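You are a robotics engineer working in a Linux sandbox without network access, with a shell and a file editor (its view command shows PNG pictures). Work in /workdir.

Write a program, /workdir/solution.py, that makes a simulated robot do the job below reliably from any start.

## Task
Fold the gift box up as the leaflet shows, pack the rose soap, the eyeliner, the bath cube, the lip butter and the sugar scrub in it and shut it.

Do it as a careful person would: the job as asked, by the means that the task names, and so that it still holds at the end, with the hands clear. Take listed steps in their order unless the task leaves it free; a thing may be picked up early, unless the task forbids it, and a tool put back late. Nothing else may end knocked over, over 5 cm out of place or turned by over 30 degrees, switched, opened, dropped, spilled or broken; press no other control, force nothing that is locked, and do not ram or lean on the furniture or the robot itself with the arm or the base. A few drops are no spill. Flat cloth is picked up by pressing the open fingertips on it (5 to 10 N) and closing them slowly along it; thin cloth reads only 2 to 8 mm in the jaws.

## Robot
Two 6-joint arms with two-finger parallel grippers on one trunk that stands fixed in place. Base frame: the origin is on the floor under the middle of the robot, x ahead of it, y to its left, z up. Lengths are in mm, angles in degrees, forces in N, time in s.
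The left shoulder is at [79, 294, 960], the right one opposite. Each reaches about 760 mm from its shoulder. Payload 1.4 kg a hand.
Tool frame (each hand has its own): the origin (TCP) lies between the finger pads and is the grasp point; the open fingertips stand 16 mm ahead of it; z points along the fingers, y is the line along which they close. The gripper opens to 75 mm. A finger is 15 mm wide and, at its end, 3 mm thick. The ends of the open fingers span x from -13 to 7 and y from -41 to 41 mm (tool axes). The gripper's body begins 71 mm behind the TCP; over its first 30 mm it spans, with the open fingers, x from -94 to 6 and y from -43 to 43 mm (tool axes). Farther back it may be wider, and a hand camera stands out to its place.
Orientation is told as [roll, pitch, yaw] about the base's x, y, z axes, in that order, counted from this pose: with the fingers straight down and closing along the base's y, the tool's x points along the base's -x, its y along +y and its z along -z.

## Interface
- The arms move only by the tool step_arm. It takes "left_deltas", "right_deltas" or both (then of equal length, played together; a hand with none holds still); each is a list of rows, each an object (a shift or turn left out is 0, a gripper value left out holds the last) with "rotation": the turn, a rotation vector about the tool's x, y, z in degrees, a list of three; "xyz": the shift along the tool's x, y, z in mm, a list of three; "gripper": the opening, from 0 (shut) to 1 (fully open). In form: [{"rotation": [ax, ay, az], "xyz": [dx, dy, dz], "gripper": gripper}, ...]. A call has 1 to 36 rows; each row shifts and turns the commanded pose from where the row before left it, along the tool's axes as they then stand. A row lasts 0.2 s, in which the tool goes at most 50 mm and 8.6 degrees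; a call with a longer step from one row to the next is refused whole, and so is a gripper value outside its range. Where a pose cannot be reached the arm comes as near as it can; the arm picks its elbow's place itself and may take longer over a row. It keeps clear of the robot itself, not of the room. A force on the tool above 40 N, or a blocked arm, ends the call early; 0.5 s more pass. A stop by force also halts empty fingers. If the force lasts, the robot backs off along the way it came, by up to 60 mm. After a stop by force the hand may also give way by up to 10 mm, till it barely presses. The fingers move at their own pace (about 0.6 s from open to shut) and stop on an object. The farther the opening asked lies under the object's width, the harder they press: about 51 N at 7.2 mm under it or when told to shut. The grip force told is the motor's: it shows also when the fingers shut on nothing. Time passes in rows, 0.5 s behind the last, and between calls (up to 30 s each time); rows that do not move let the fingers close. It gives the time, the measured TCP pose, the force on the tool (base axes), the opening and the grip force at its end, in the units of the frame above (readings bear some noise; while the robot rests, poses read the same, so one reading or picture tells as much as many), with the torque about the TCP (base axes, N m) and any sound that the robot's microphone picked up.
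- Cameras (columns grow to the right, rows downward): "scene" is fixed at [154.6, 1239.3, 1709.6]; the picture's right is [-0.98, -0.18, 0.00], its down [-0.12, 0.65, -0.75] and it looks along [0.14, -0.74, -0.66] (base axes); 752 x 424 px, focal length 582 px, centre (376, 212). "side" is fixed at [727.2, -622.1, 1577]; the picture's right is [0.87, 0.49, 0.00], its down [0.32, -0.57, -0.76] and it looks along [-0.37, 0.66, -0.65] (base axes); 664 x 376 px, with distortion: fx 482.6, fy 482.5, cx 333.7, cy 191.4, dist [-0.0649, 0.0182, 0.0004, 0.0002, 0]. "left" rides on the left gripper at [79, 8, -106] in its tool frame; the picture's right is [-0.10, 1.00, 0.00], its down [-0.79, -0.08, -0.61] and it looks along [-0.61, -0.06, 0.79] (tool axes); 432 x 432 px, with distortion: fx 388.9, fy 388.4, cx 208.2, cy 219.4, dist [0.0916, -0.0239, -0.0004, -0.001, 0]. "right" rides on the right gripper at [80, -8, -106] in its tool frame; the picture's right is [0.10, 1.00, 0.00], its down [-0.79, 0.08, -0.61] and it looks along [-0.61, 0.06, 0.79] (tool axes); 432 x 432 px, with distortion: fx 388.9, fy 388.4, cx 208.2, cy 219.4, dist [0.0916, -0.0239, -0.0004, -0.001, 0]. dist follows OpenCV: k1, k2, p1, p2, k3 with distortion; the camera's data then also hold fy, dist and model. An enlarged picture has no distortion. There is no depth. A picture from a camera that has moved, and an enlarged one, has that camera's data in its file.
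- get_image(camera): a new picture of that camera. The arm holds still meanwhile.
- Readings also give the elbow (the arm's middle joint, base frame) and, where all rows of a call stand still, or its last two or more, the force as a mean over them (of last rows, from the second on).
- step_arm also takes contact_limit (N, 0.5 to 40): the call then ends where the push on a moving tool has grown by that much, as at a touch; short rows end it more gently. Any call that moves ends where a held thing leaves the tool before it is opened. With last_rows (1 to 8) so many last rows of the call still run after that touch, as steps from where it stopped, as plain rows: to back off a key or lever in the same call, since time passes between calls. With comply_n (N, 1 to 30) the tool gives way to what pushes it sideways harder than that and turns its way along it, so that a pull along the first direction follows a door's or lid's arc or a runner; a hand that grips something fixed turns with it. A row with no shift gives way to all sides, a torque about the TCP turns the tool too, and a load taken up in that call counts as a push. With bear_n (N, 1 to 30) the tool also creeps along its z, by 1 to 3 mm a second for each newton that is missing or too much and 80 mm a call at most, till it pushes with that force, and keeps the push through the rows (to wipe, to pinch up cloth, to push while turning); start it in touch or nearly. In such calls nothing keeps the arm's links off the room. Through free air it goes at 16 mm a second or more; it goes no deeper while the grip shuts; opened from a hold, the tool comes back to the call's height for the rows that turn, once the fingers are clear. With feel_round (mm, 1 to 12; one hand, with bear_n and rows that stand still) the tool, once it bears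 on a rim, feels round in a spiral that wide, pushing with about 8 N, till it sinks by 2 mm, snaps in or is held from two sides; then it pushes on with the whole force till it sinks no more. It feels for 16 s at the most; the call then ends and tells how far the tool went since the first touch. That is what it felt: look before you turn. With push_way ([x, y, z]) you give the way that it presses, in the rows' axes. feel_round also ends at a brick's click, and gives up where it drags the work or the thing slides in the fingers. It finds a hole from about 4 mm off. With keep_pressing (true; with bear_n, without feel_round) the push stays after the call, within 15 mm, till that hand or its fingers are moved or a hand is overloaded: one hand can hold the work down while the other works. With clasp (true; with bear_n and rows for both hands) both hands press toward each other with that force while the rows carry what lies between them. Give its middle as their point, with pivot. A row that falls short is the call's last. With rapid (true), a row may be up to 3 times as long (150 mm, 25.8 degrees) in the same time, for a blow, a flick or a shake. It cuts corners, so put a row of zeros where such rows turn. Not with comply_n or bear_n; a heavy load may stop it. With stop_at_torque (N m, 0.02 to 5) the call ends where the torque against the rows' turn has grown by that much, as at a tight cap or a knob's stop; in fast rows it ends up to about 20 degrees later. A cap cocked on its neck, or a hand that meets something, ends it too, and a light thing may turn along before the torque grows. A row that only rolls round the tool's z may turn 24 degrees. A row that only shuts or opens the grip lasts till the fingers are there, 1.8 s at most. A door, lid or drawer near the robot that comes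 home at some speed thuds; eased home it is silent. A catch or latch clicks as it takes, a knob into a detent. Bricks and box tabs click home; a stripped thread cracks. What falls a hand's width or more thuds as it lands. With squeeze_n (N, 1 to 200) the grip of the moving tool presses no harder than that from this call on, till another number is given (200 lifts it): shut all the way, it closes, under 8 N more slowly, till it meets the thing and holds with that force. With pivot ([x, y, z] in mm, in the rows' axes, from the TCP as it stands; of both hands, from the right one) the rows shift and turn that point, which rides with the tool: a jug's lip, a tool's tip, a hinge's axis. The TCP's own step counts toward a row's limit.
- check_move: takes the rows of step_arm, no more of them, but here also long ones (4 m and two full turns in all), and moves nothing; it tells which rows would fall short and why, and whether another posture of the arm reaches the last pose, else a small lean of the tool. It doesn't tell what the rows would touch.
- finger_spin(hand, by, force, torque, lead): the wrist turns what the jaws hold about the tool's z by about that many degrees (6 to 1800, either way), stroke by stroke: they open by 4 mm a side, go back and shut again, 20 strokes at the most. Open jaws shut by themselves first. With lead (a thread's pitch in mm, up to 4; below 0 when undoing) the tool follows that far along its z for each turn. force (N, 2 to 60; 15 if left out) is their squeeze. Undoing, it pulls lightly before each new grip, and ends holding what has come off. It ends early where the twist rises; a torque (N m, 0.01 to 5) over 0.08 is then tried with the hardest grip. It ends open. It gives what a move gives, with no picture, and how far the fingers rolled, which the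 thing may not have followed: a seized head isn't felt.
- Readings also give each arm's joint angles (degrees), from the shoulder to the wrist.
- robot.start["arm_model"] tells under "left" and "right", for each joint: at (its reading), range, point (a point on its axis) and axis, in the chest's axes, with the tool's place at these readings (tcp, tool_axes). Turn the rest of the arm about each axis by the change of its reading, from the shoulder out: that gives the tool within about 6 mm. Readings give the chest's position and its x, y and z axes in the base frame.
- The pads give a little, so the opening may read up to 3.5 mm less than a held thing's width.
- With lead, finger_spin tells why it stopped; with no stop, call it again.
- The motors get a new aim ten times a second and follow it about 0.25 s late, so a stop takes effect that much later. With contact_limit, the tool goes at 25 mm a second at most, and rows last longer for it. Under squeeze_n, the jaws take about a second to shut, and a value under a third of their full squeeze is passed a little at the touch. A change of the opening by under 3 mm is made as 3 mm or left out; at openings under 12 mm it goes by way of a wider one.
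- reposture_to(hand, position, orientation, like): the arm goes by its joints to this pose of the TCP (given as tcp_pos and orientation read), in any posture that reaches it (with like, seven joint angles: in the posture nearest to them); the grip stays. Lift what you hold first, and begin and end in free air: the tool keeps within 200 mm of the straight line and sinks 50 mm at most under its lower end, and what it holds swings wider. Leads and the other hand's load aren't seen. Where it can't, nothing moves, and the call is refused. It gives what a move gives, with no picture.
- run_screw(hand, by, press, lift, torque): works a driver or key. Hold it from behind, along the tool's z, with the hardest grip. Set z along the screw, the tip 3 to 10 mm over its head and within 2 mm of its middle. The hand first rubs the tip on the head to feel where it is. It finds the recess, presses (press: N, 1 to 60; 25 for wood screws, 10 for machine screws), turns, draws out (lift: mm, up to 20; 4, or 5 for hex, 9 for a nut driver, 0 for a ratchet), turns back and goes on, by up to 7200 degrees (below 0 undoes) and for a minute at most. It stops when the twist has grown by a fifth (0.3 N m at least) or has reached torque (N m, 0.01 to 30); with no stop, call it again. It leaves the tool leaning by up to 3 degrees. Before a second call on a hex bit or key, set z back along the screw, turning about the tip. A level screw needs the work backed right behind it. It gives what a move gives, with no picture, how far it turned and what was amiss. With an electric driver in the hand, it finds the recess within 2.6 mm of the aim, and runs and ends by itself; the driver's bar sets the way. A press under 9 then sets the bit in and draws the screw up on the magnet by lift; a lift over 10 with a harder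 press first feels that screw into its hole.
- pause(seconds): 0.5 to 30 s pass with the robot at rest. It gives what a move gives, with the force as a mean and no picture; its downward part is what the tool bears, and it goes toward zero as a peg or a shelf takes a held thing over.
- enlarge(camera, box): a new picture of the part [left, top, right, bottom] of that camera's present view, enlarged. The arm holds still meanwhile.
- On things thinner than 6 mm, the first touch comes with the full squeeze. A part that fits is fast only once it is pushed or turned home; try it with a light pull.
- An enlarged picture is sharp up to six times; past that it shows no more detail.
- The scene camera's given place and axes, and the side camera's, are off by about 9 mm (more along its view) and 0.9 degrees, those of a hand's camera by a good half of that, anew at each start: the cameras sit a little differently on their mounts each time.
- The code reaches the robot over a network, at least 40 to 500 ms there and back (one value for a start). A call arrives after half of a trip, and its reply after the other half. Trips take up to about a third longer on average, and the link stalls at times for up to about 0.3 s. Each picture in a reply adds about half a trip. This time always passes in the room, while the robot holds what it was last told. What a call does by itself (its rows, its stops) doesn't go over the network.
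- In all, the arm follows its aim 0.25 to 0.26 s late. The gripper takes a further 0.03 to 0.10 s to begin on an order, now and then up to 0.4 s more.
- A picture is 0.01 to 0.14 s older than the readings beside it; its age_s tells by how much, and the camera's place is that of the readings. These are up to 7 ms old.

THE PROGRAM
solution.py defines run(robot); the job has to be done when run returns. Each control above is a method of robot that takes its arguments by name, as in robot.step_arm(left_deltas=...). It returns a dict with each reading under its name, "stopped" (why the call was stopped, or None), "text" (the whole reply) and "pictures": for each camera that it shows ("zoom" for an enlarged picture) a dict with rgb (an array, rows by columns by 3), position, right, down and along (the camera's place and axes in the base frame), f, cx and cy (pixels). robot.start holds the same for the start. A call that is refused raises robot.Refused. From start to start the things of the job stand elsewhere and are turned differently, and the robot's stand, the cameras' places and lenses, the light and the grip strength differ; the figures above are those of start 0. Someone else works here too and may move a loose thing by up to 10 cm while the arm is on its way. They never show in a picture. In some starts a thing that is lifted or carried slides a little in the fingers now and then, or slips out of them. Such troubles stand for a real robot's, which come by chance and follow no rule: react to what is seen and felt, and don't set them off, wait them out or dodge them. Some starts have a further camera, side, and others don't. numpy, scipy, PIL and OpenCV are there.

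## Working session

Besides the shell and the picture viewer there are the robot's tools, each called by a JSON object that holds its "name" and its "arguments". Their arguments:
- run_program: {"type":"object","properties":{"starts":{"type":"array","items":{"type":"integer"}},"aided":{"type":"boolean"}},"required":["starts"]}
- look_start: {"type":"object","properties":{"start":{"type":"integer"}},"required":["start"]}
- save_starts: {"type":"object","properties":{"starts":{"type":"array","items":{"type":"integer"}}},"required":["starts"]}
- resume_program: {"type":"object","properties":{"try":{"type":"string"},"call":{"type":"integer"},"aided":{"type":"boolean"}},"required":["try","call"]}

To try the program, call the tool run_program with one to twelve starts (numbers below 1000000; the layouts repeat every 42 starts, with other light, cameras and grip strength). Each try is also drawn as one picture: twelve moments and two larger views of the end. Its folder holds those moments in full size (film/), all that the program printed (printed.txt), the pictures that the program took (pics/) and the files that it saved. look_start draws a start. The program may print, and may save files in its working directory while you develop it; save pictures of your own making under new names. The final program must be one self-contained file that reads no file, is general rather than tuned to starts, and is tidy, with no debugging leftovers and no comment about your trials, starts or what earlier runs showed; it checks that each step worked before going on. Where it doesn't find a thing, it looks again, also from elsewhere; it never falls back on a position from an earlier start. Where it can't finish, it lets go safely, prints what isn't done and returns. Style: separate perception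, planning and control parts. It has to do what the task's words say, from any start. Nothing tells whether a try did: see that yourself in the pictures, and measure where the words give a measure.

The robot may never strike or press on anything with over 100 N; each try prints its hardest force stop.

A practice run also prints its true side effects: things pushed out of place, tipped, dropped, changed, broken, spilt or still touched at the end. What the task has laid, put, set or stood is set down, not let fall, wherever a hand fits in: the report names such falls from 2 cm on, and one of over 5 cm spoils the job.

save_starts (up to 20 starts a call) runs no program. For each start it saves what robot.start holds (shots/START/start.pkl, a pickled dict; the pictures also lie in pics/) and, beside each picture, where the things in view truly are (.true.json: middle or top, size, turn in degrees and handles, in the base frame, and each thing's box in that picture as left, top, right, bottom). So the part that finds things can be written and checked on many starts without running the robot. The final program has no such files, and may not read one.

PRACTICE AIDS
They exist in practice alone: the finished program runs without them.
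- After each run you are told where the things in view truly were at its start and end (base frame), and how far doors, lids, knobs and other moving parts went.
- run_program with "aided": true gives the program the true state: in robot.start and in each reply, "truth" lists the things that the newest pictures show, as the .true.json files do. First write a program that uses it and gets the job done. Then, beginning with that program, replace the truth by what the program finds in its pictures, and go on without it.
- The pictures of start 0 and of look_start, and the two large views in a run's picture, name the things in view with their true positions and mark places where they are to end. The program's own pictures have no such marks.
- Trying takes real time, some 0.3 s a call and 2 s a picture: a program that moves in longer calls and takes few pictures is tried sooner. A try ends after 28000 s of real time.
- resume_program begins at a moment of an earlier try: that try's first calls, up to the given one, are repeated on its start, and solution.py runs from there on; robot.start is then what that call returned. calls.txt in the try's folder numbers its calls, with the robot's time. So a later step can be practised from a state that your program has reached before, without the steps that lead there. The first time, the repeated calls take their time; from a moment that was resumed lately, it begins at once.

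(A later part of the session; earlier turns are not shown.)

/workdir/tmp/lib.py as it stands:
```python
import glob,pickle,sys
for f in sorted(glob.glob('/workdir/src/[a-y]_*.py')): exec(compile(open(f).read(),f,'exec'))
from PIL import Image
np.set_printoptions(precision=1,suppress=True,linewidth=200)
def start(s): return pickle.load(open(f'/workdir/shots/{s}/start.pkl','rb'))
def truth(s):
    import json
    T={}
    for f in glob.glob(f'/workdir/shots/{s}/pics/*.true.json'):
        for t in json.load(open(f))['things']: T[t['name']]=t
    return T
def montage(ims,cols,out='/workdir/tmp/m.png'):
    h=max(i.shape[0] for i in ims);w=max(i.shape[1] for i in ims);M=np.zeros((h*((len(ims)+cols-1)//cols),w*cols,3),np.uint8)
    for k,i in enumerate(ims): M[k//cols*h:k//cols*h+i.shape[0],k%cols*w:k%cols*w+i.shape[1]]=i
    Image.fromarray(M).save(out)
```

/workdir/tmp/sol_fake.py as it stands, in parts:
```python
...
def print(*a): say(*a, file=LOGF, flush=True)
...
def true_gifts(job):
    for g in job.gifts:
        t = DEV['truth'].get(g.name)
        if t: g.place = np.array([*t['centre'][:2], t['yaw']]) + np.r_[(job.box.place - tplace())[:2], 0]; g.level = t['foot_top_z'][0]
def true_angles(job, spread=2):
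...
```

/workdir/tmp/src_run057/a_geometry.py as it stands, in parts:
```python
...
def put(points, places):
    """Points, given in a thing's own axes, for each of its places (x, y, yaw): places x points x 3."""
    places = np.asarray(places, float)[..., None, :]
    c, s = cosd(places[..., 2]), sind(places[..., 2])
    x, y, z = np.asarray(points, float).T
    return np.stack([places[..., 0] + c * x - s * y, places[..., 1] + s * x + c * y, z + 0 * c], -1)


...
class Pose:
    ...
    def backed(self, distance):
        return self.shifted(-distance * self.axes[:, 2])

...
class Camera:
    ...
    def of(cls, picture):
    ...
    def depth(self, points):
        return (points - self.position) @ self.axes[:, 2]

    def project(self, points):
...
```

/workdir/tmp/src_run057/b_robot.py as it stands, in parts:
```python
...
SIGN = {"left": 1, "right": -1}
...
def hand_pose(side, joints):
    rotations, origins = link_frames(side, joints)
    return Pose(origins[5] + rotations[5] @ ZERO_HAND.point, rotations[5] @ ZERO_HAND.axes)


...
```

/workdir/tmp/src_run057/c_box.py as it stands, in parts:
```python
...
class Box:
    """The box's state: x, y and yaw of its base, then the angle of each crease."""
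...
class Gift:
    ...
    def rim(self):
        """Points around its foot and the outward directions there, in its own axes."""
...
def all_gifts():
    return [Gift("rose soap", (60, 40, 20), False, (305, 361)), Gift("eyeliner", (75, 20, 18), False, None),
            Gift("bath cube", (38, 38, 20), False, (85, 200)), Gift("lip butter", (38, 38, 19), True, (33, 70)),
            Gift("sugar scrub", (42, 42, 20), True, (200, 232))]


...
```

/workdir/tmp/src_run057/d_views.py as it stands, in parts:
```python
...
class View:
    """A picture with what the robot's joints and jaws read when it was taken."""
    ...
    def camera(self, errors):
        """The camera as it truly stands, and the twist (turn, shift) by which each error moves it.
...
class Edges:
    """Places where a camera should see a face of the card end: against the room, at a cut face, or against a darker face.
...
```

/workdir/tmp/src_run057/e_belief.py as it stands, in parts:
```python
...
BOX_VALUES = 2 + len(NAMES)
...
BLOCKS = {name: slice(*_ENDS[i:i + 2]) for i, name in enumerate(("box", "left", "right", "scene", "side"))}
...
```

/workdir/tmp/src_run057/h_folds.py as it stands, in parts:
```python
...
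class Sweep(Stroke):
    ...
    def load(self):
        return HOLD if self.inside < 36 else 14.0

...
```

```bash
cd /workdir && cat > tmp/t90.py <<'E'
exec(open('/workdir/tmp/lib.py').read())
import sys
run=sys.argv[1];a,b=int(sys.argv[2]),int(sys.argv[3])
D=pickle.load(open(f'/workdir/runs/{run}/dev.pkl','rb'))
np.set_printoptions(precision=2,suppress=True,linewidth=220)
for v in D['views']:
    if a<=v['call']<=b and v['name'] in SIGN:
        pic=dict(v['meta'],rgb=cv2.imdecode(v['png'],1));V=View(v['name'],pic,v['postures'],v['openings'])
        cam=V.camera(v['mean'][BLOCKS[v['name']]])[0]
        t=v['truth'].get(v.get('gift'))
        print(v['call'],v.get('gift'),v['postures'][v['name']],'mount',V.mount.point,'cam',cam.position.round(),'age',v['meta'].get('age_s'), None if not t or v['found'][1] is None else (v['found'][1][:2]-t['centre'][:2]).round(1))
for l in D['log']:
    if a<=l['call']<=b: print(l['call'],l['tool'],l['r']['time'],l['r']['right_joint angles'],l['r']['right_wrist_force'],l['r']['right_moment'])
E
python3 tmp/t90.py 057_start66 565 593
```

```text
565 None [ 84.7  33.1  68.1  57.  132.8 -80.4] mount [  79.73   -8.83 -122.  ] cam [ 244.  115. 1151.] age 0.042 None
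567 rose soap [ 23.3  30.1 104.8  40.3  90.3   4.1] mount [  79.03   -9.18 -121.18] cam [ 304. -210.  924.] age 0.033 [-7.2  1.5]
581 rose soap [53.4 67.8 34.2 72.5 89.8 62.6] mount [  79.12   -8.88 -121.8 ] cam [266. 119. 930.] age 0.038 [11.4  2. ]
583 bath cube [ 20.2  67.2  37.3  70.4  90.2 -43. ] mount [  79.44   -9.07 -121.78] cam [ 519. -239.  924.] age 0.027 [12.3  1. ]
585 bath cube [  8.1  45.2  79.5  33.6  65.  -51.3] mount [  79.49   -8.48 -121.15] cam [ 509. -310.  872.] age 0.021 [-3.9  0.6]
587 bath cube [ 19.8  68.   35.4  71.2  90.1 -44.3] mount [  79.3    -8.78 -121.38] cam [ 524. -242.  925.] age 0.045 [12.9  0.4]
589 bath cube [  7.9  45.5  79.2  33.8  64.9 -51.5] mount [  79.05   -8.29 -121.17] cam [ 510. -311.  871.] age 0.046 [-4.1  0.9]
591 bath cube [ 19.7  68.   35.4  71.1  89.7 -45.3] mount [  79.29   -8.89 -120.99] cam [ 526. -243.  924.] age 0.023 [13.2 -0.6]
593 bath cube [ 21.2  40.8  88.   23.5 110.6  43.9] mount [  79.38   -8.58 -121.42] cam [ 419. -117.  872.] age 0.036 [-6.7  0.1]
565 get_image 1200.0 [84.7, 33.1, 0.0, 68.1, 57.0, 132.8, -80.4] [0.9, -4.5, -1.8] [0.05, 0.07, 0.0]
566 step_arm 1208.1 [23.3, 30.1, 0.0, 104.8, 40.3, 90.3, 4.1] [-1.1, -0.6, 0.8] [0.04, -0.01, 0.03]
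567 get_image 1208.1 [23.3, 30.1, 0.0, 104.8, 40.3, 90.3, 4.1] [-1.1, -0.6, 0.8] [0.04, -0.01, 0.03]
568 step_arm 1209.7 [23.3, 33.6, 0.0, 107.5, 33.9, 90.2, 2.8] [-0.5, 0.0, 1.7] [0.0, -0.01, -0.04]
569 step_arm 1210.6 [23.4, 33.6, 0.0, 108.2, 33.5, 90.2, 2.8] [2.0, 0.4, -1.3] [-0.01, -0.01, 0.0]
570 step_arm 1211.7 [23.5, 33.7, 0.0, 107.7, 33.6, 90.3, 2.6] [1.5, 1.2, -0.8] [0.0, 0.01, -0.04]
571 step_arm 1213.0 [23.6, 36.9, 0.0, 108.7, 29.4, 90.2, 2.5] [-0.9, 0.1, 1.0] [-0.04, 0.03, 0.01]
572 step_arm 1215.7 [23.6, 37.1, 0.0, 108.6, 29.6, 90.2, 2.5] [-2.1, -1.5, 1.4] [0.0, 0.01, 0.02]
573 step_arm 1221.3 [53.8, 68.8, 0.0, 41.6, 64.3, 89.9, 62.1] [-5.2, -5.3, -0.5] [0.02, -0.01, -0.02]
574 step_arm 1222.3 [53.7, 69.2, 0.0, 42.4, 62.8, 89.9, 62.1] [-0.6, -1.7, 0.2] [-0.05, 0.0, 0.03]
575 step_arm 1223.2 [53.6, 69.2, 0.0, 43.1, 62.4, 89.8, 62.5] [-2.7, -3.1, -0.1] [0.0, -0.03, 0.02]
576 step_arm 1224.1 [53.5, 69.3, 0.0, 42.0, 63.0, 89.7, 62.5] [-2.3, -1.9, -0.6] [0.01, 0.0, 0.03]
577 step_arm 1225.1 [53.5, 69.5, 0.0, 42.2, 62.8, 89.7, 62.6] [1.6, 1.7, -0.3] [0.01, 0.01, -0.01]
578 step_arm 1226.7 [53.5, 69.9, 0.0, 43.3, 61.4, 89.4, 62.6] [2.0, 2.6, 9.4] [-0.23, -0.09, 0.0]
579 step_arm 1228.8 [53.3, 67.4, 0.0, 31.8, 75.3, 89.4, 62.5] [3.1, 3.5, 0.3] [0.0, -0.04, 0.01]
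580 step_arm 1229.8 [53.4, 67.8, 0.0, 34.2, 72.5, 89.8, 62.6] [-0.1, -0.7, 0.6] [-0.01, 0.05, 0.03]
581 get_image 1229.8 [53.4, 67.8, 0.0, 34.2, 72.5, 89.8, 62.6] [-0.1, -0.7, 0.6] [-0.01, 0.05, 0.03]
582 step_arm 1233.8 [20.2, 67.2, 0.0, 37.3, 70.4, 90.2, -43.0] [-3.9, -1.8, 0.0] [0.01, 0.02, -0.02]
583 get_image 1233.8 [20.2, 67.2, 0.0, 37.3, 70.4, 90.2, -43.0] [-3.9, -1.8, 0.0] [0.01, 0.02, -0.02]
584 step_arm 1236.0 [8.1, 45.2, 0.0, 79.5, 33.6, 65.0, -51.3] [2.7, 0.4, 0.1] [-0.04, 0.03, 0.0]
585 get_image 1236.0 [8.1, 45.2, 0.0, 79.5, 33.6, 65.0, -51.3] [2.7, 0.4, 0.1] [-0.04, 0.03, 0.0]
586 step_arm 1238.2 [19.8, 68.0, 0.0, 35.4, 71.2, 90.1, -44.3] [-4.0, -2.2, 0.3] [0.04, -0.02, 0.03]
587 get_image 1238.2 [19.8, 68.0, 0.0, 35.4, 71.2, 90.1, -44.3] [-4.0, -2.2, 0.3] [0.04, -0.02, 0.03]
588 step_arm 1240.4 [7.9, 45.5, 0.0, 79.2, 33.8, 64.9, -51.5] [4.9, -0.1, -1.4] [-0.04, 0.03, -0.02]
589 get_image 1240.4 [7.9, 45.5, 0.0, 79.2, 33.8, 64.9, -51.5] [4.9, -0.1, -1.4] [-0.04, 0.03, -0.02]
590 step_arm 1242.5 [19.7, 68.0, 0.0, 35.4, 71.1, 89.7, -45.3] [-3.5, -2.6, -0.2] [0.01, 0.04, 0.0]
591 get_image 1242.5 [19.7, 68.0, 0.0, 35.4, 71.1, 89.7, -45.3] [-3.5, -2.6, -0.2] [0.01, 0.04, 0.0]
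592 step_arm 1246.3 [21.2, 40.8, 0.0, 88.0, 23.5, 110.6, 43.9] [3.6, 0.9, -0.8] [0.01, 0.05, 0.06]
593 get_image 1246.3 [21.2, 40.8, 0.0, 88.0, 23.5, 110.6, 43.9] [3.6, 0.9, -0.8] [0.01, 0.05, 0.06]
```

```bash
cd /workdir && cat > tmp/t91.py <<'E'
exec(open('/workdir/tmp/lib.py').read())
import sys
run=sys.argv[1];calls=list(map(int,sys.argv[2:]))
D=pickle.load(open(f'/workdir/runs/{run}/dev.pkl','rb'));ims=[]
G={g.name:g for g in all_gifts()}
for v in D['views']:
    if v['call'] in calls:
        im=cv2.imdecode(v['png'],1).copy();pic=dict(v['meta'],rgb=im);V=View(v['name'],pic,v['postures'],v['openings'])
        cam=V.camera(v['mean'][BLOCKS[v['name']]])[0]
        for n,g in G.items():
            t=v['truth'].get(n)
            if t:
                P=put(g.rim()[0],np.r_[t['centre'][:2],t['yaw']]);P[:,2]=t['foot_top_z'][1]
                for p in cam.project(P): cv2.circle(im,tuple(p.astype(int)),1,(0,255,0),-1)
        if v.get('gift') and v['found'][1] is not None:
            g=G[v['gift']];P=put(g.rim()[0],v['found'][1]);P[:,2]=v['found'][2]+g.size[2]
            for p in cam.project(P): cv2.circle(im,tuple(p.astype(int)),1,(0,0,255),-1)
        box=Box(v['mean'][:BOX_VALUES]);E=Edges.of(box,cam.position)
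        for p,d in zip(cam.project(E.points),cam.depth(E.points)):
            if d>30 and abs(p).max()<2000: cv2.circle(im,tuple(p.astype(int)),1,(255,255,0),-1)
        cv2.putText(im,f"{v['call']} {v.get('gift')} {v['found'][0] if v.get('gift') else 0:.2f}",(5,18),0,.6,(0,255,255),2);ims.append(im)
montage(ims,3)
for l in D['log']:
    if l['call'] in calls: print(l['call'],l['r'].get('chest position'),l['r'].get('chest axes'),l['r']['right_tcp_pos'],hand_pose('right',np.delete(l['r']['right_joint angles'],2)).backed(16).point)
E
python3 tmp/t91.py 057_start66 567 581 583 585 587 593
```

```text
567 [0.0, -0.1, 960.2] [[1.0, 0.0, 0.0], [0.0, 1.0, 0.0], [0.0, 0.0, 1.0]] [375.5, -161.4, 814.6] [ 375.7 -161.6  814.8]
581 [0.0, -0.1, 960.2] [[1.0, 0.0, 0.0], [0.0, 1.0, 0.0], [0.0, 0.0, 1.0]] [338.2, 140.8, 826.7] [337.9 140.6 826.5]
583 [0.0, -0.1, 960.2] [[1.0, 0.0, 0.0], [0.0, 1.0, 0.0], [0.0, 0.0, 1.0]] [544.7, -154.9, 817.4] [ 544.4 -154.4  816.9]
585 [0.0, -0.1, 960.2] [[1.0, 0.0, 0.0], [0.0, 1.0, 0.0], [0.0, 0.0, 1.0]] [554.8, -189.9, 823.0] [ 555.2 -190.   823.4]
587 [0.0, -0.1, 960.2] [[1.0, 0.0, 0.0], [0.0, 1.0, 0.0], [0.0, 0.0, 1.0]] [548.9, -157.3, 818.4] [ 548.7 -157.   818.3]
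593 [0.0, -0.1, 960.2] [[1.0, 0.0, 0.0], [0.0, 1.0, 0.0], [0.0, 0.0, 1.0]] [541.6, -144.8, 825.6] [ 541.4 -145.4  825.5]
```

View /workdir/tmp/m.png

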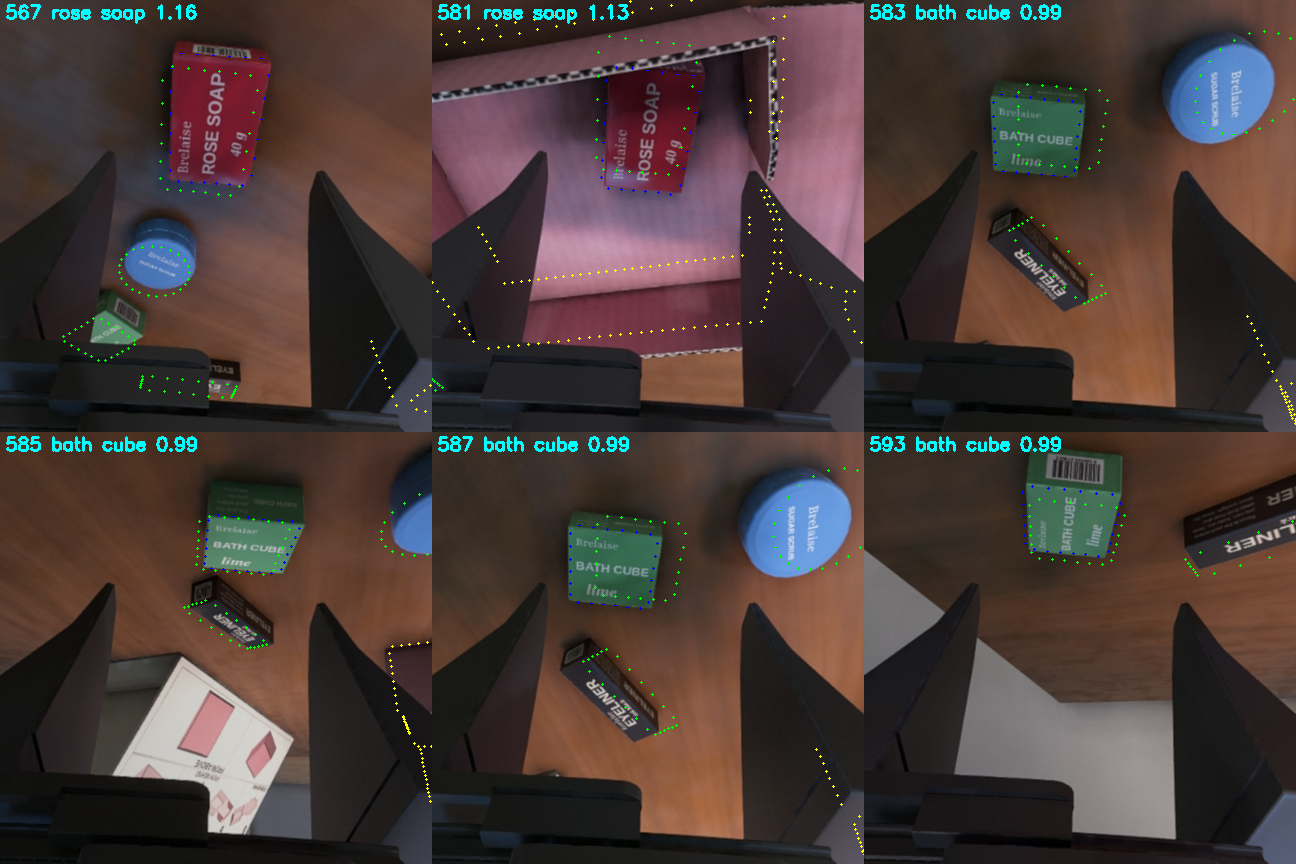

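```bash
cd /workdir && cat > tmp/t92.py <<'E'
exec(open('/workdir/tmp/lib.py').read())
import sys
np.set_printoptions(precision=1,suppress=True,linewidth=220)
for d in sorted(glob.glob('/workdir/runs/057_*')):
    D=pickle.load(open(d+'/dev.pkl','rb'));R=[]
    for v in D['views']:
        t=v['truth'].get(v.get('gift'))
        if t and v['name']=='right' and v['found'][0]>0.8:
            R.append(np.r_[v['call'],v['postures']['right'],v['found'][1][:2]-t['centre'][:2]]);m=v['mean'];c=v['cov']
    R=np.array(R);lo=R[:,3]<50
    print(d[-7:],'n',len(R),'bent',R[~lo,-2:].mean(0),R[~lo,-2:].std(0),'stretched',lo.sum(),R[lo,-2:].mean(0) if lo.any() else '',R[lo,-2:].std(0) if lo.any() else '')
    print('   ',m[BLOCKS['right']])
    if d[-2:] in('66','69'): print(R[:28].round().astype(int)); print(np.sqrt(np.diag(c))[BLOCKS['right']])
E
python3 tmp/t92.py 2>/dev/null
```

```text
start60 n 22 bent [-7.1 -2.5] [2.  1.5] stretched 2 [-4.9 -2.3] [0.5 0.2]
    [ 8.1 -3.2 -1.8 -0.2 -0.8 -0.3  0.4 -0.5  3.7  0.4  2.3  1.7 -2.4 -1.2 -0.2 -0.7 -0.4]
start62 n 15 bent [3.5 0.9] [0.7 1.6] stretched 2 [3.4 0.5] [0.1 0.2]
    [-14.5   0.    2.9   0.5  -0.9   0.3   0.   -0.1  -4.7   0.8  -1.2  -4.5   1.    3.2  -0.4   0.4  -0. ]
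start63 n 14 bent [-4.2 -1. ] [0.7 1. ] stretched 2 [-4.  -1.7] [0.2 0.6]
    [-4.1  0.5  0.3 -0.  -0.5 -0.2 -0.4  0.1 -0.3  0.2 -0.1 -1.6 -1.6  7.6 -0.2  0.2  0.3]
start64 n 17 bent [10.7  7.7] [2.  1.4] stretched 4 [10.1  7.7] [0.8 1.7]
    [-0.6 -1.7  2.   0.1 -1.1 -0.3  0.7 -0.9 -3.1 -3.2  0.9 -2.4  5.5 18.4 -0.6  0.3 -0.1]
start66 n 46 bent [-5.5  0.5] [2.8 1.5] stretched 15 [12.1  0. ] [1.2 1. ]
    [13.3  4.9 -2.5  0.  -1.1 -0.9  0.4 -0.1  4.8 -0.7 -4.1 -0.4  3.4 -1.  -0.5 -0.4 -0.2]
[[  33  -17   18  124   46   48   78   -7    1]
 [  35   -1   10  124   45   55   71   -6    3]
 [  55   33   37   86   38  129 -101   -8    2]
 [  58   42   40  100   72  106  -28   -9    3]
 [  66  -12   -5  118   59   57   91   -4    0]
 [  68   44   39  100   38  139  -86   -8    2]
 [  90   56   25  105   38  138  -92   -8    3]
 [  92   31   36   82   33  112 -106   -8    2]
 [ 567   23   30  105   40   90    4   -7    1]
 [ 581   53   68   34   72   90   63   11    2]
 [ 583   20   67   37   70   90  -43   12    1]
 [ 585    8   45   80   34   65  -51   -4    1]
 [ 587   20   68   35   71   90  -44   13    0]
 [ 589    8   46   79   34   65  -52   -4    1]
 [ 591   20   68   35   71   90  -45   13   -1]
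 [ 593   21   41   88   24  111   44   -7    0]
 [ 601    7   51   53   76   68   66    6   -3]
 [ 604   30   46   92   80   94    9   -7    2]
 [ 607    4   39   85   60   62   63   -6   -1]
 [ 612   41   57   58   54  133  -77   -1   -2]
 [ 614   21   39   91   22  110   43   -7   -2]
 [ 616   20   67   39   70   90  -44   12    0]
 [ 618    8   45   79   34   65  -51   -4    1]
 [ 620   20   68   36   71   90  -45   13    1]
 [ 622    8   45   80   34   65  -52   -4   -1]
 [ 624   20   68   36   71   90  -45   13    0]
 [ 632   -3   60   43   80   49   78    8   -2]
 [ 635   22   40   97   76   87    5   -7    1]]
[4.9 3.2 1.  0.1 0.1 0.3 0.2 0.2 0.2 0.1 0.2 0.4 0.3 0.4 0.1 0.1 0.2]
start67 n 21 bent [-8.7 -3.3] [1.5 2.1] stretched 4 [-2.3 -9.5] [2.  2.2]
    [ 4.8 -4.8 -0.9 -0.1 -0.7 -1.3  0.4 -0.8  4.1 -2.3  1.4  8.9 -4.4 -3.8 -0.1 -0.1 -0.4]
start69 n 44 bent [-8.4 -5. ] [1.1 1.9] stretched 12 [ 5.5 -6. ] [0.5 0.8]
    [ 8.   1.1 -1.5  0.2 -1.  -0.1  0.2  0.1  3.8  1.  -2.6 -1.5 -8.3 -6.6  0.5  0.1  0.1]
[[ 93  27  37  96  76  82  23 -11  -1]
 [103   2  51  71  74  49  59 -10  -3]
 [127  25  38  95  73  54  38  -9  -1]
 [135  -3  32  76  58  57  66 -10  -5]
 [137  -6  35  98  21  54 105 -10  -6]
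 [151 -13  52  74  69  54  66 -10  -4]
 [259  30  41  85  49  89 -56  -9  -5]
 [269  21  20 119  36  89 -66  -9  -3]
 [582 -17  35 116  65  67  28  -8  -4]
 [585  -2  -6 150  32  89  88  -8  -4]
 [603  36  37  92  47  88 111  -7  -3]
 [605   0  42  85  49  89  57  -9  -3]
 [616  29  50  69  57  89  14  -9  -5]
 [618  14  12 131  19  92  16  -8  -4]
 [629  40  45  77  39  94  24  -5  -3]
 [631  45  16 125  34  88 108  -8  -1]
 [642  30  35  97  45  88 105  -7  -4]
 [644   3  67  37  72  89  95   5  -8]
 [646   0  52  67  41  63 -54  -8  -7]
 [648   2  68  34  73  89  95   5  -5]
 [650   0  52  67  41  64 -53  -8  -7]
 [652   2  68  35  72  89  95   6  -6]
 [654   0  52  66  41  63 -54  -8  -7]
 [663  -4  43  84  33  62 107  -8  -6]
 [665   2  68  35  72  89  95   5  -5]
 [667   0  52  67  40  64 -53  -9  -7]
 [669   2  68  36  72  89  95   5  -5]
 [671   0  52  66  41  64 -53  -8  -7]]
[4.9 3.2 1.4 0.2 0.2 0.3 0.3 0.3 0.3 0.1 0.3 0.6 0.4 0.8 0.1 0.2 0.2]
start70 n 18 bent [-0.7 -2.5] [1.1 1.6] stretched 1 [-2.  -0.3] [0. 0.]
    [-1.1 -2.8  2.1 -0.2 -0.7 -0.4  0.1 -0.3 -0.1 -1.1 -0.7 -3.3  0.  -5.5  0.2 -0.   0.2]
start71 n 19 bent [9.3 4.4] [1.7 2. ] stretched 4 [8.5 4. ] [1.5 1.1]
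    [-0.7 -1.9  1.4 -0.1 -0.8  0.1 -0.2 -0.1 -2.8 -0.7  3.  -1.3 -1.1 -5.4  0.8 -0.1  0.5]
start72 n 25 bent [-0.3  2. ] [0.9 1.4] stretched 0  
    [-2.2 -0.4 -1.   0.  -0.8  0.5 -0.  -0.4 -0.5  1.1  3.1  2.5 -1.5 -0.7 -0.2  0.1  0. ]
start73 n 23 bent [-13.6   0.2] [1.1 1. ] stretched 4 [-9.9 -1.1] [3.1 1.6]
    [-3.6 -2.9 -0.6 -0.  -0.9 -0.2  0.4 -0.3  2.  -1.4 -1.5 -0.4  3.1 -7.9  0.4  0.3  0.1]
start74 n 12 bent [-0.2 -0.8] [0.8 0.8] stretched 1 [ 1.3 -1.5] [0. 0.]
    [-1.8 -1.1  1.1  0.1 -0.7 -0.   0.  -0.2 -0.8 -0.1 -1.8 -1.7  2.6  3.6 -0.2 -0.1 -0.1]
```

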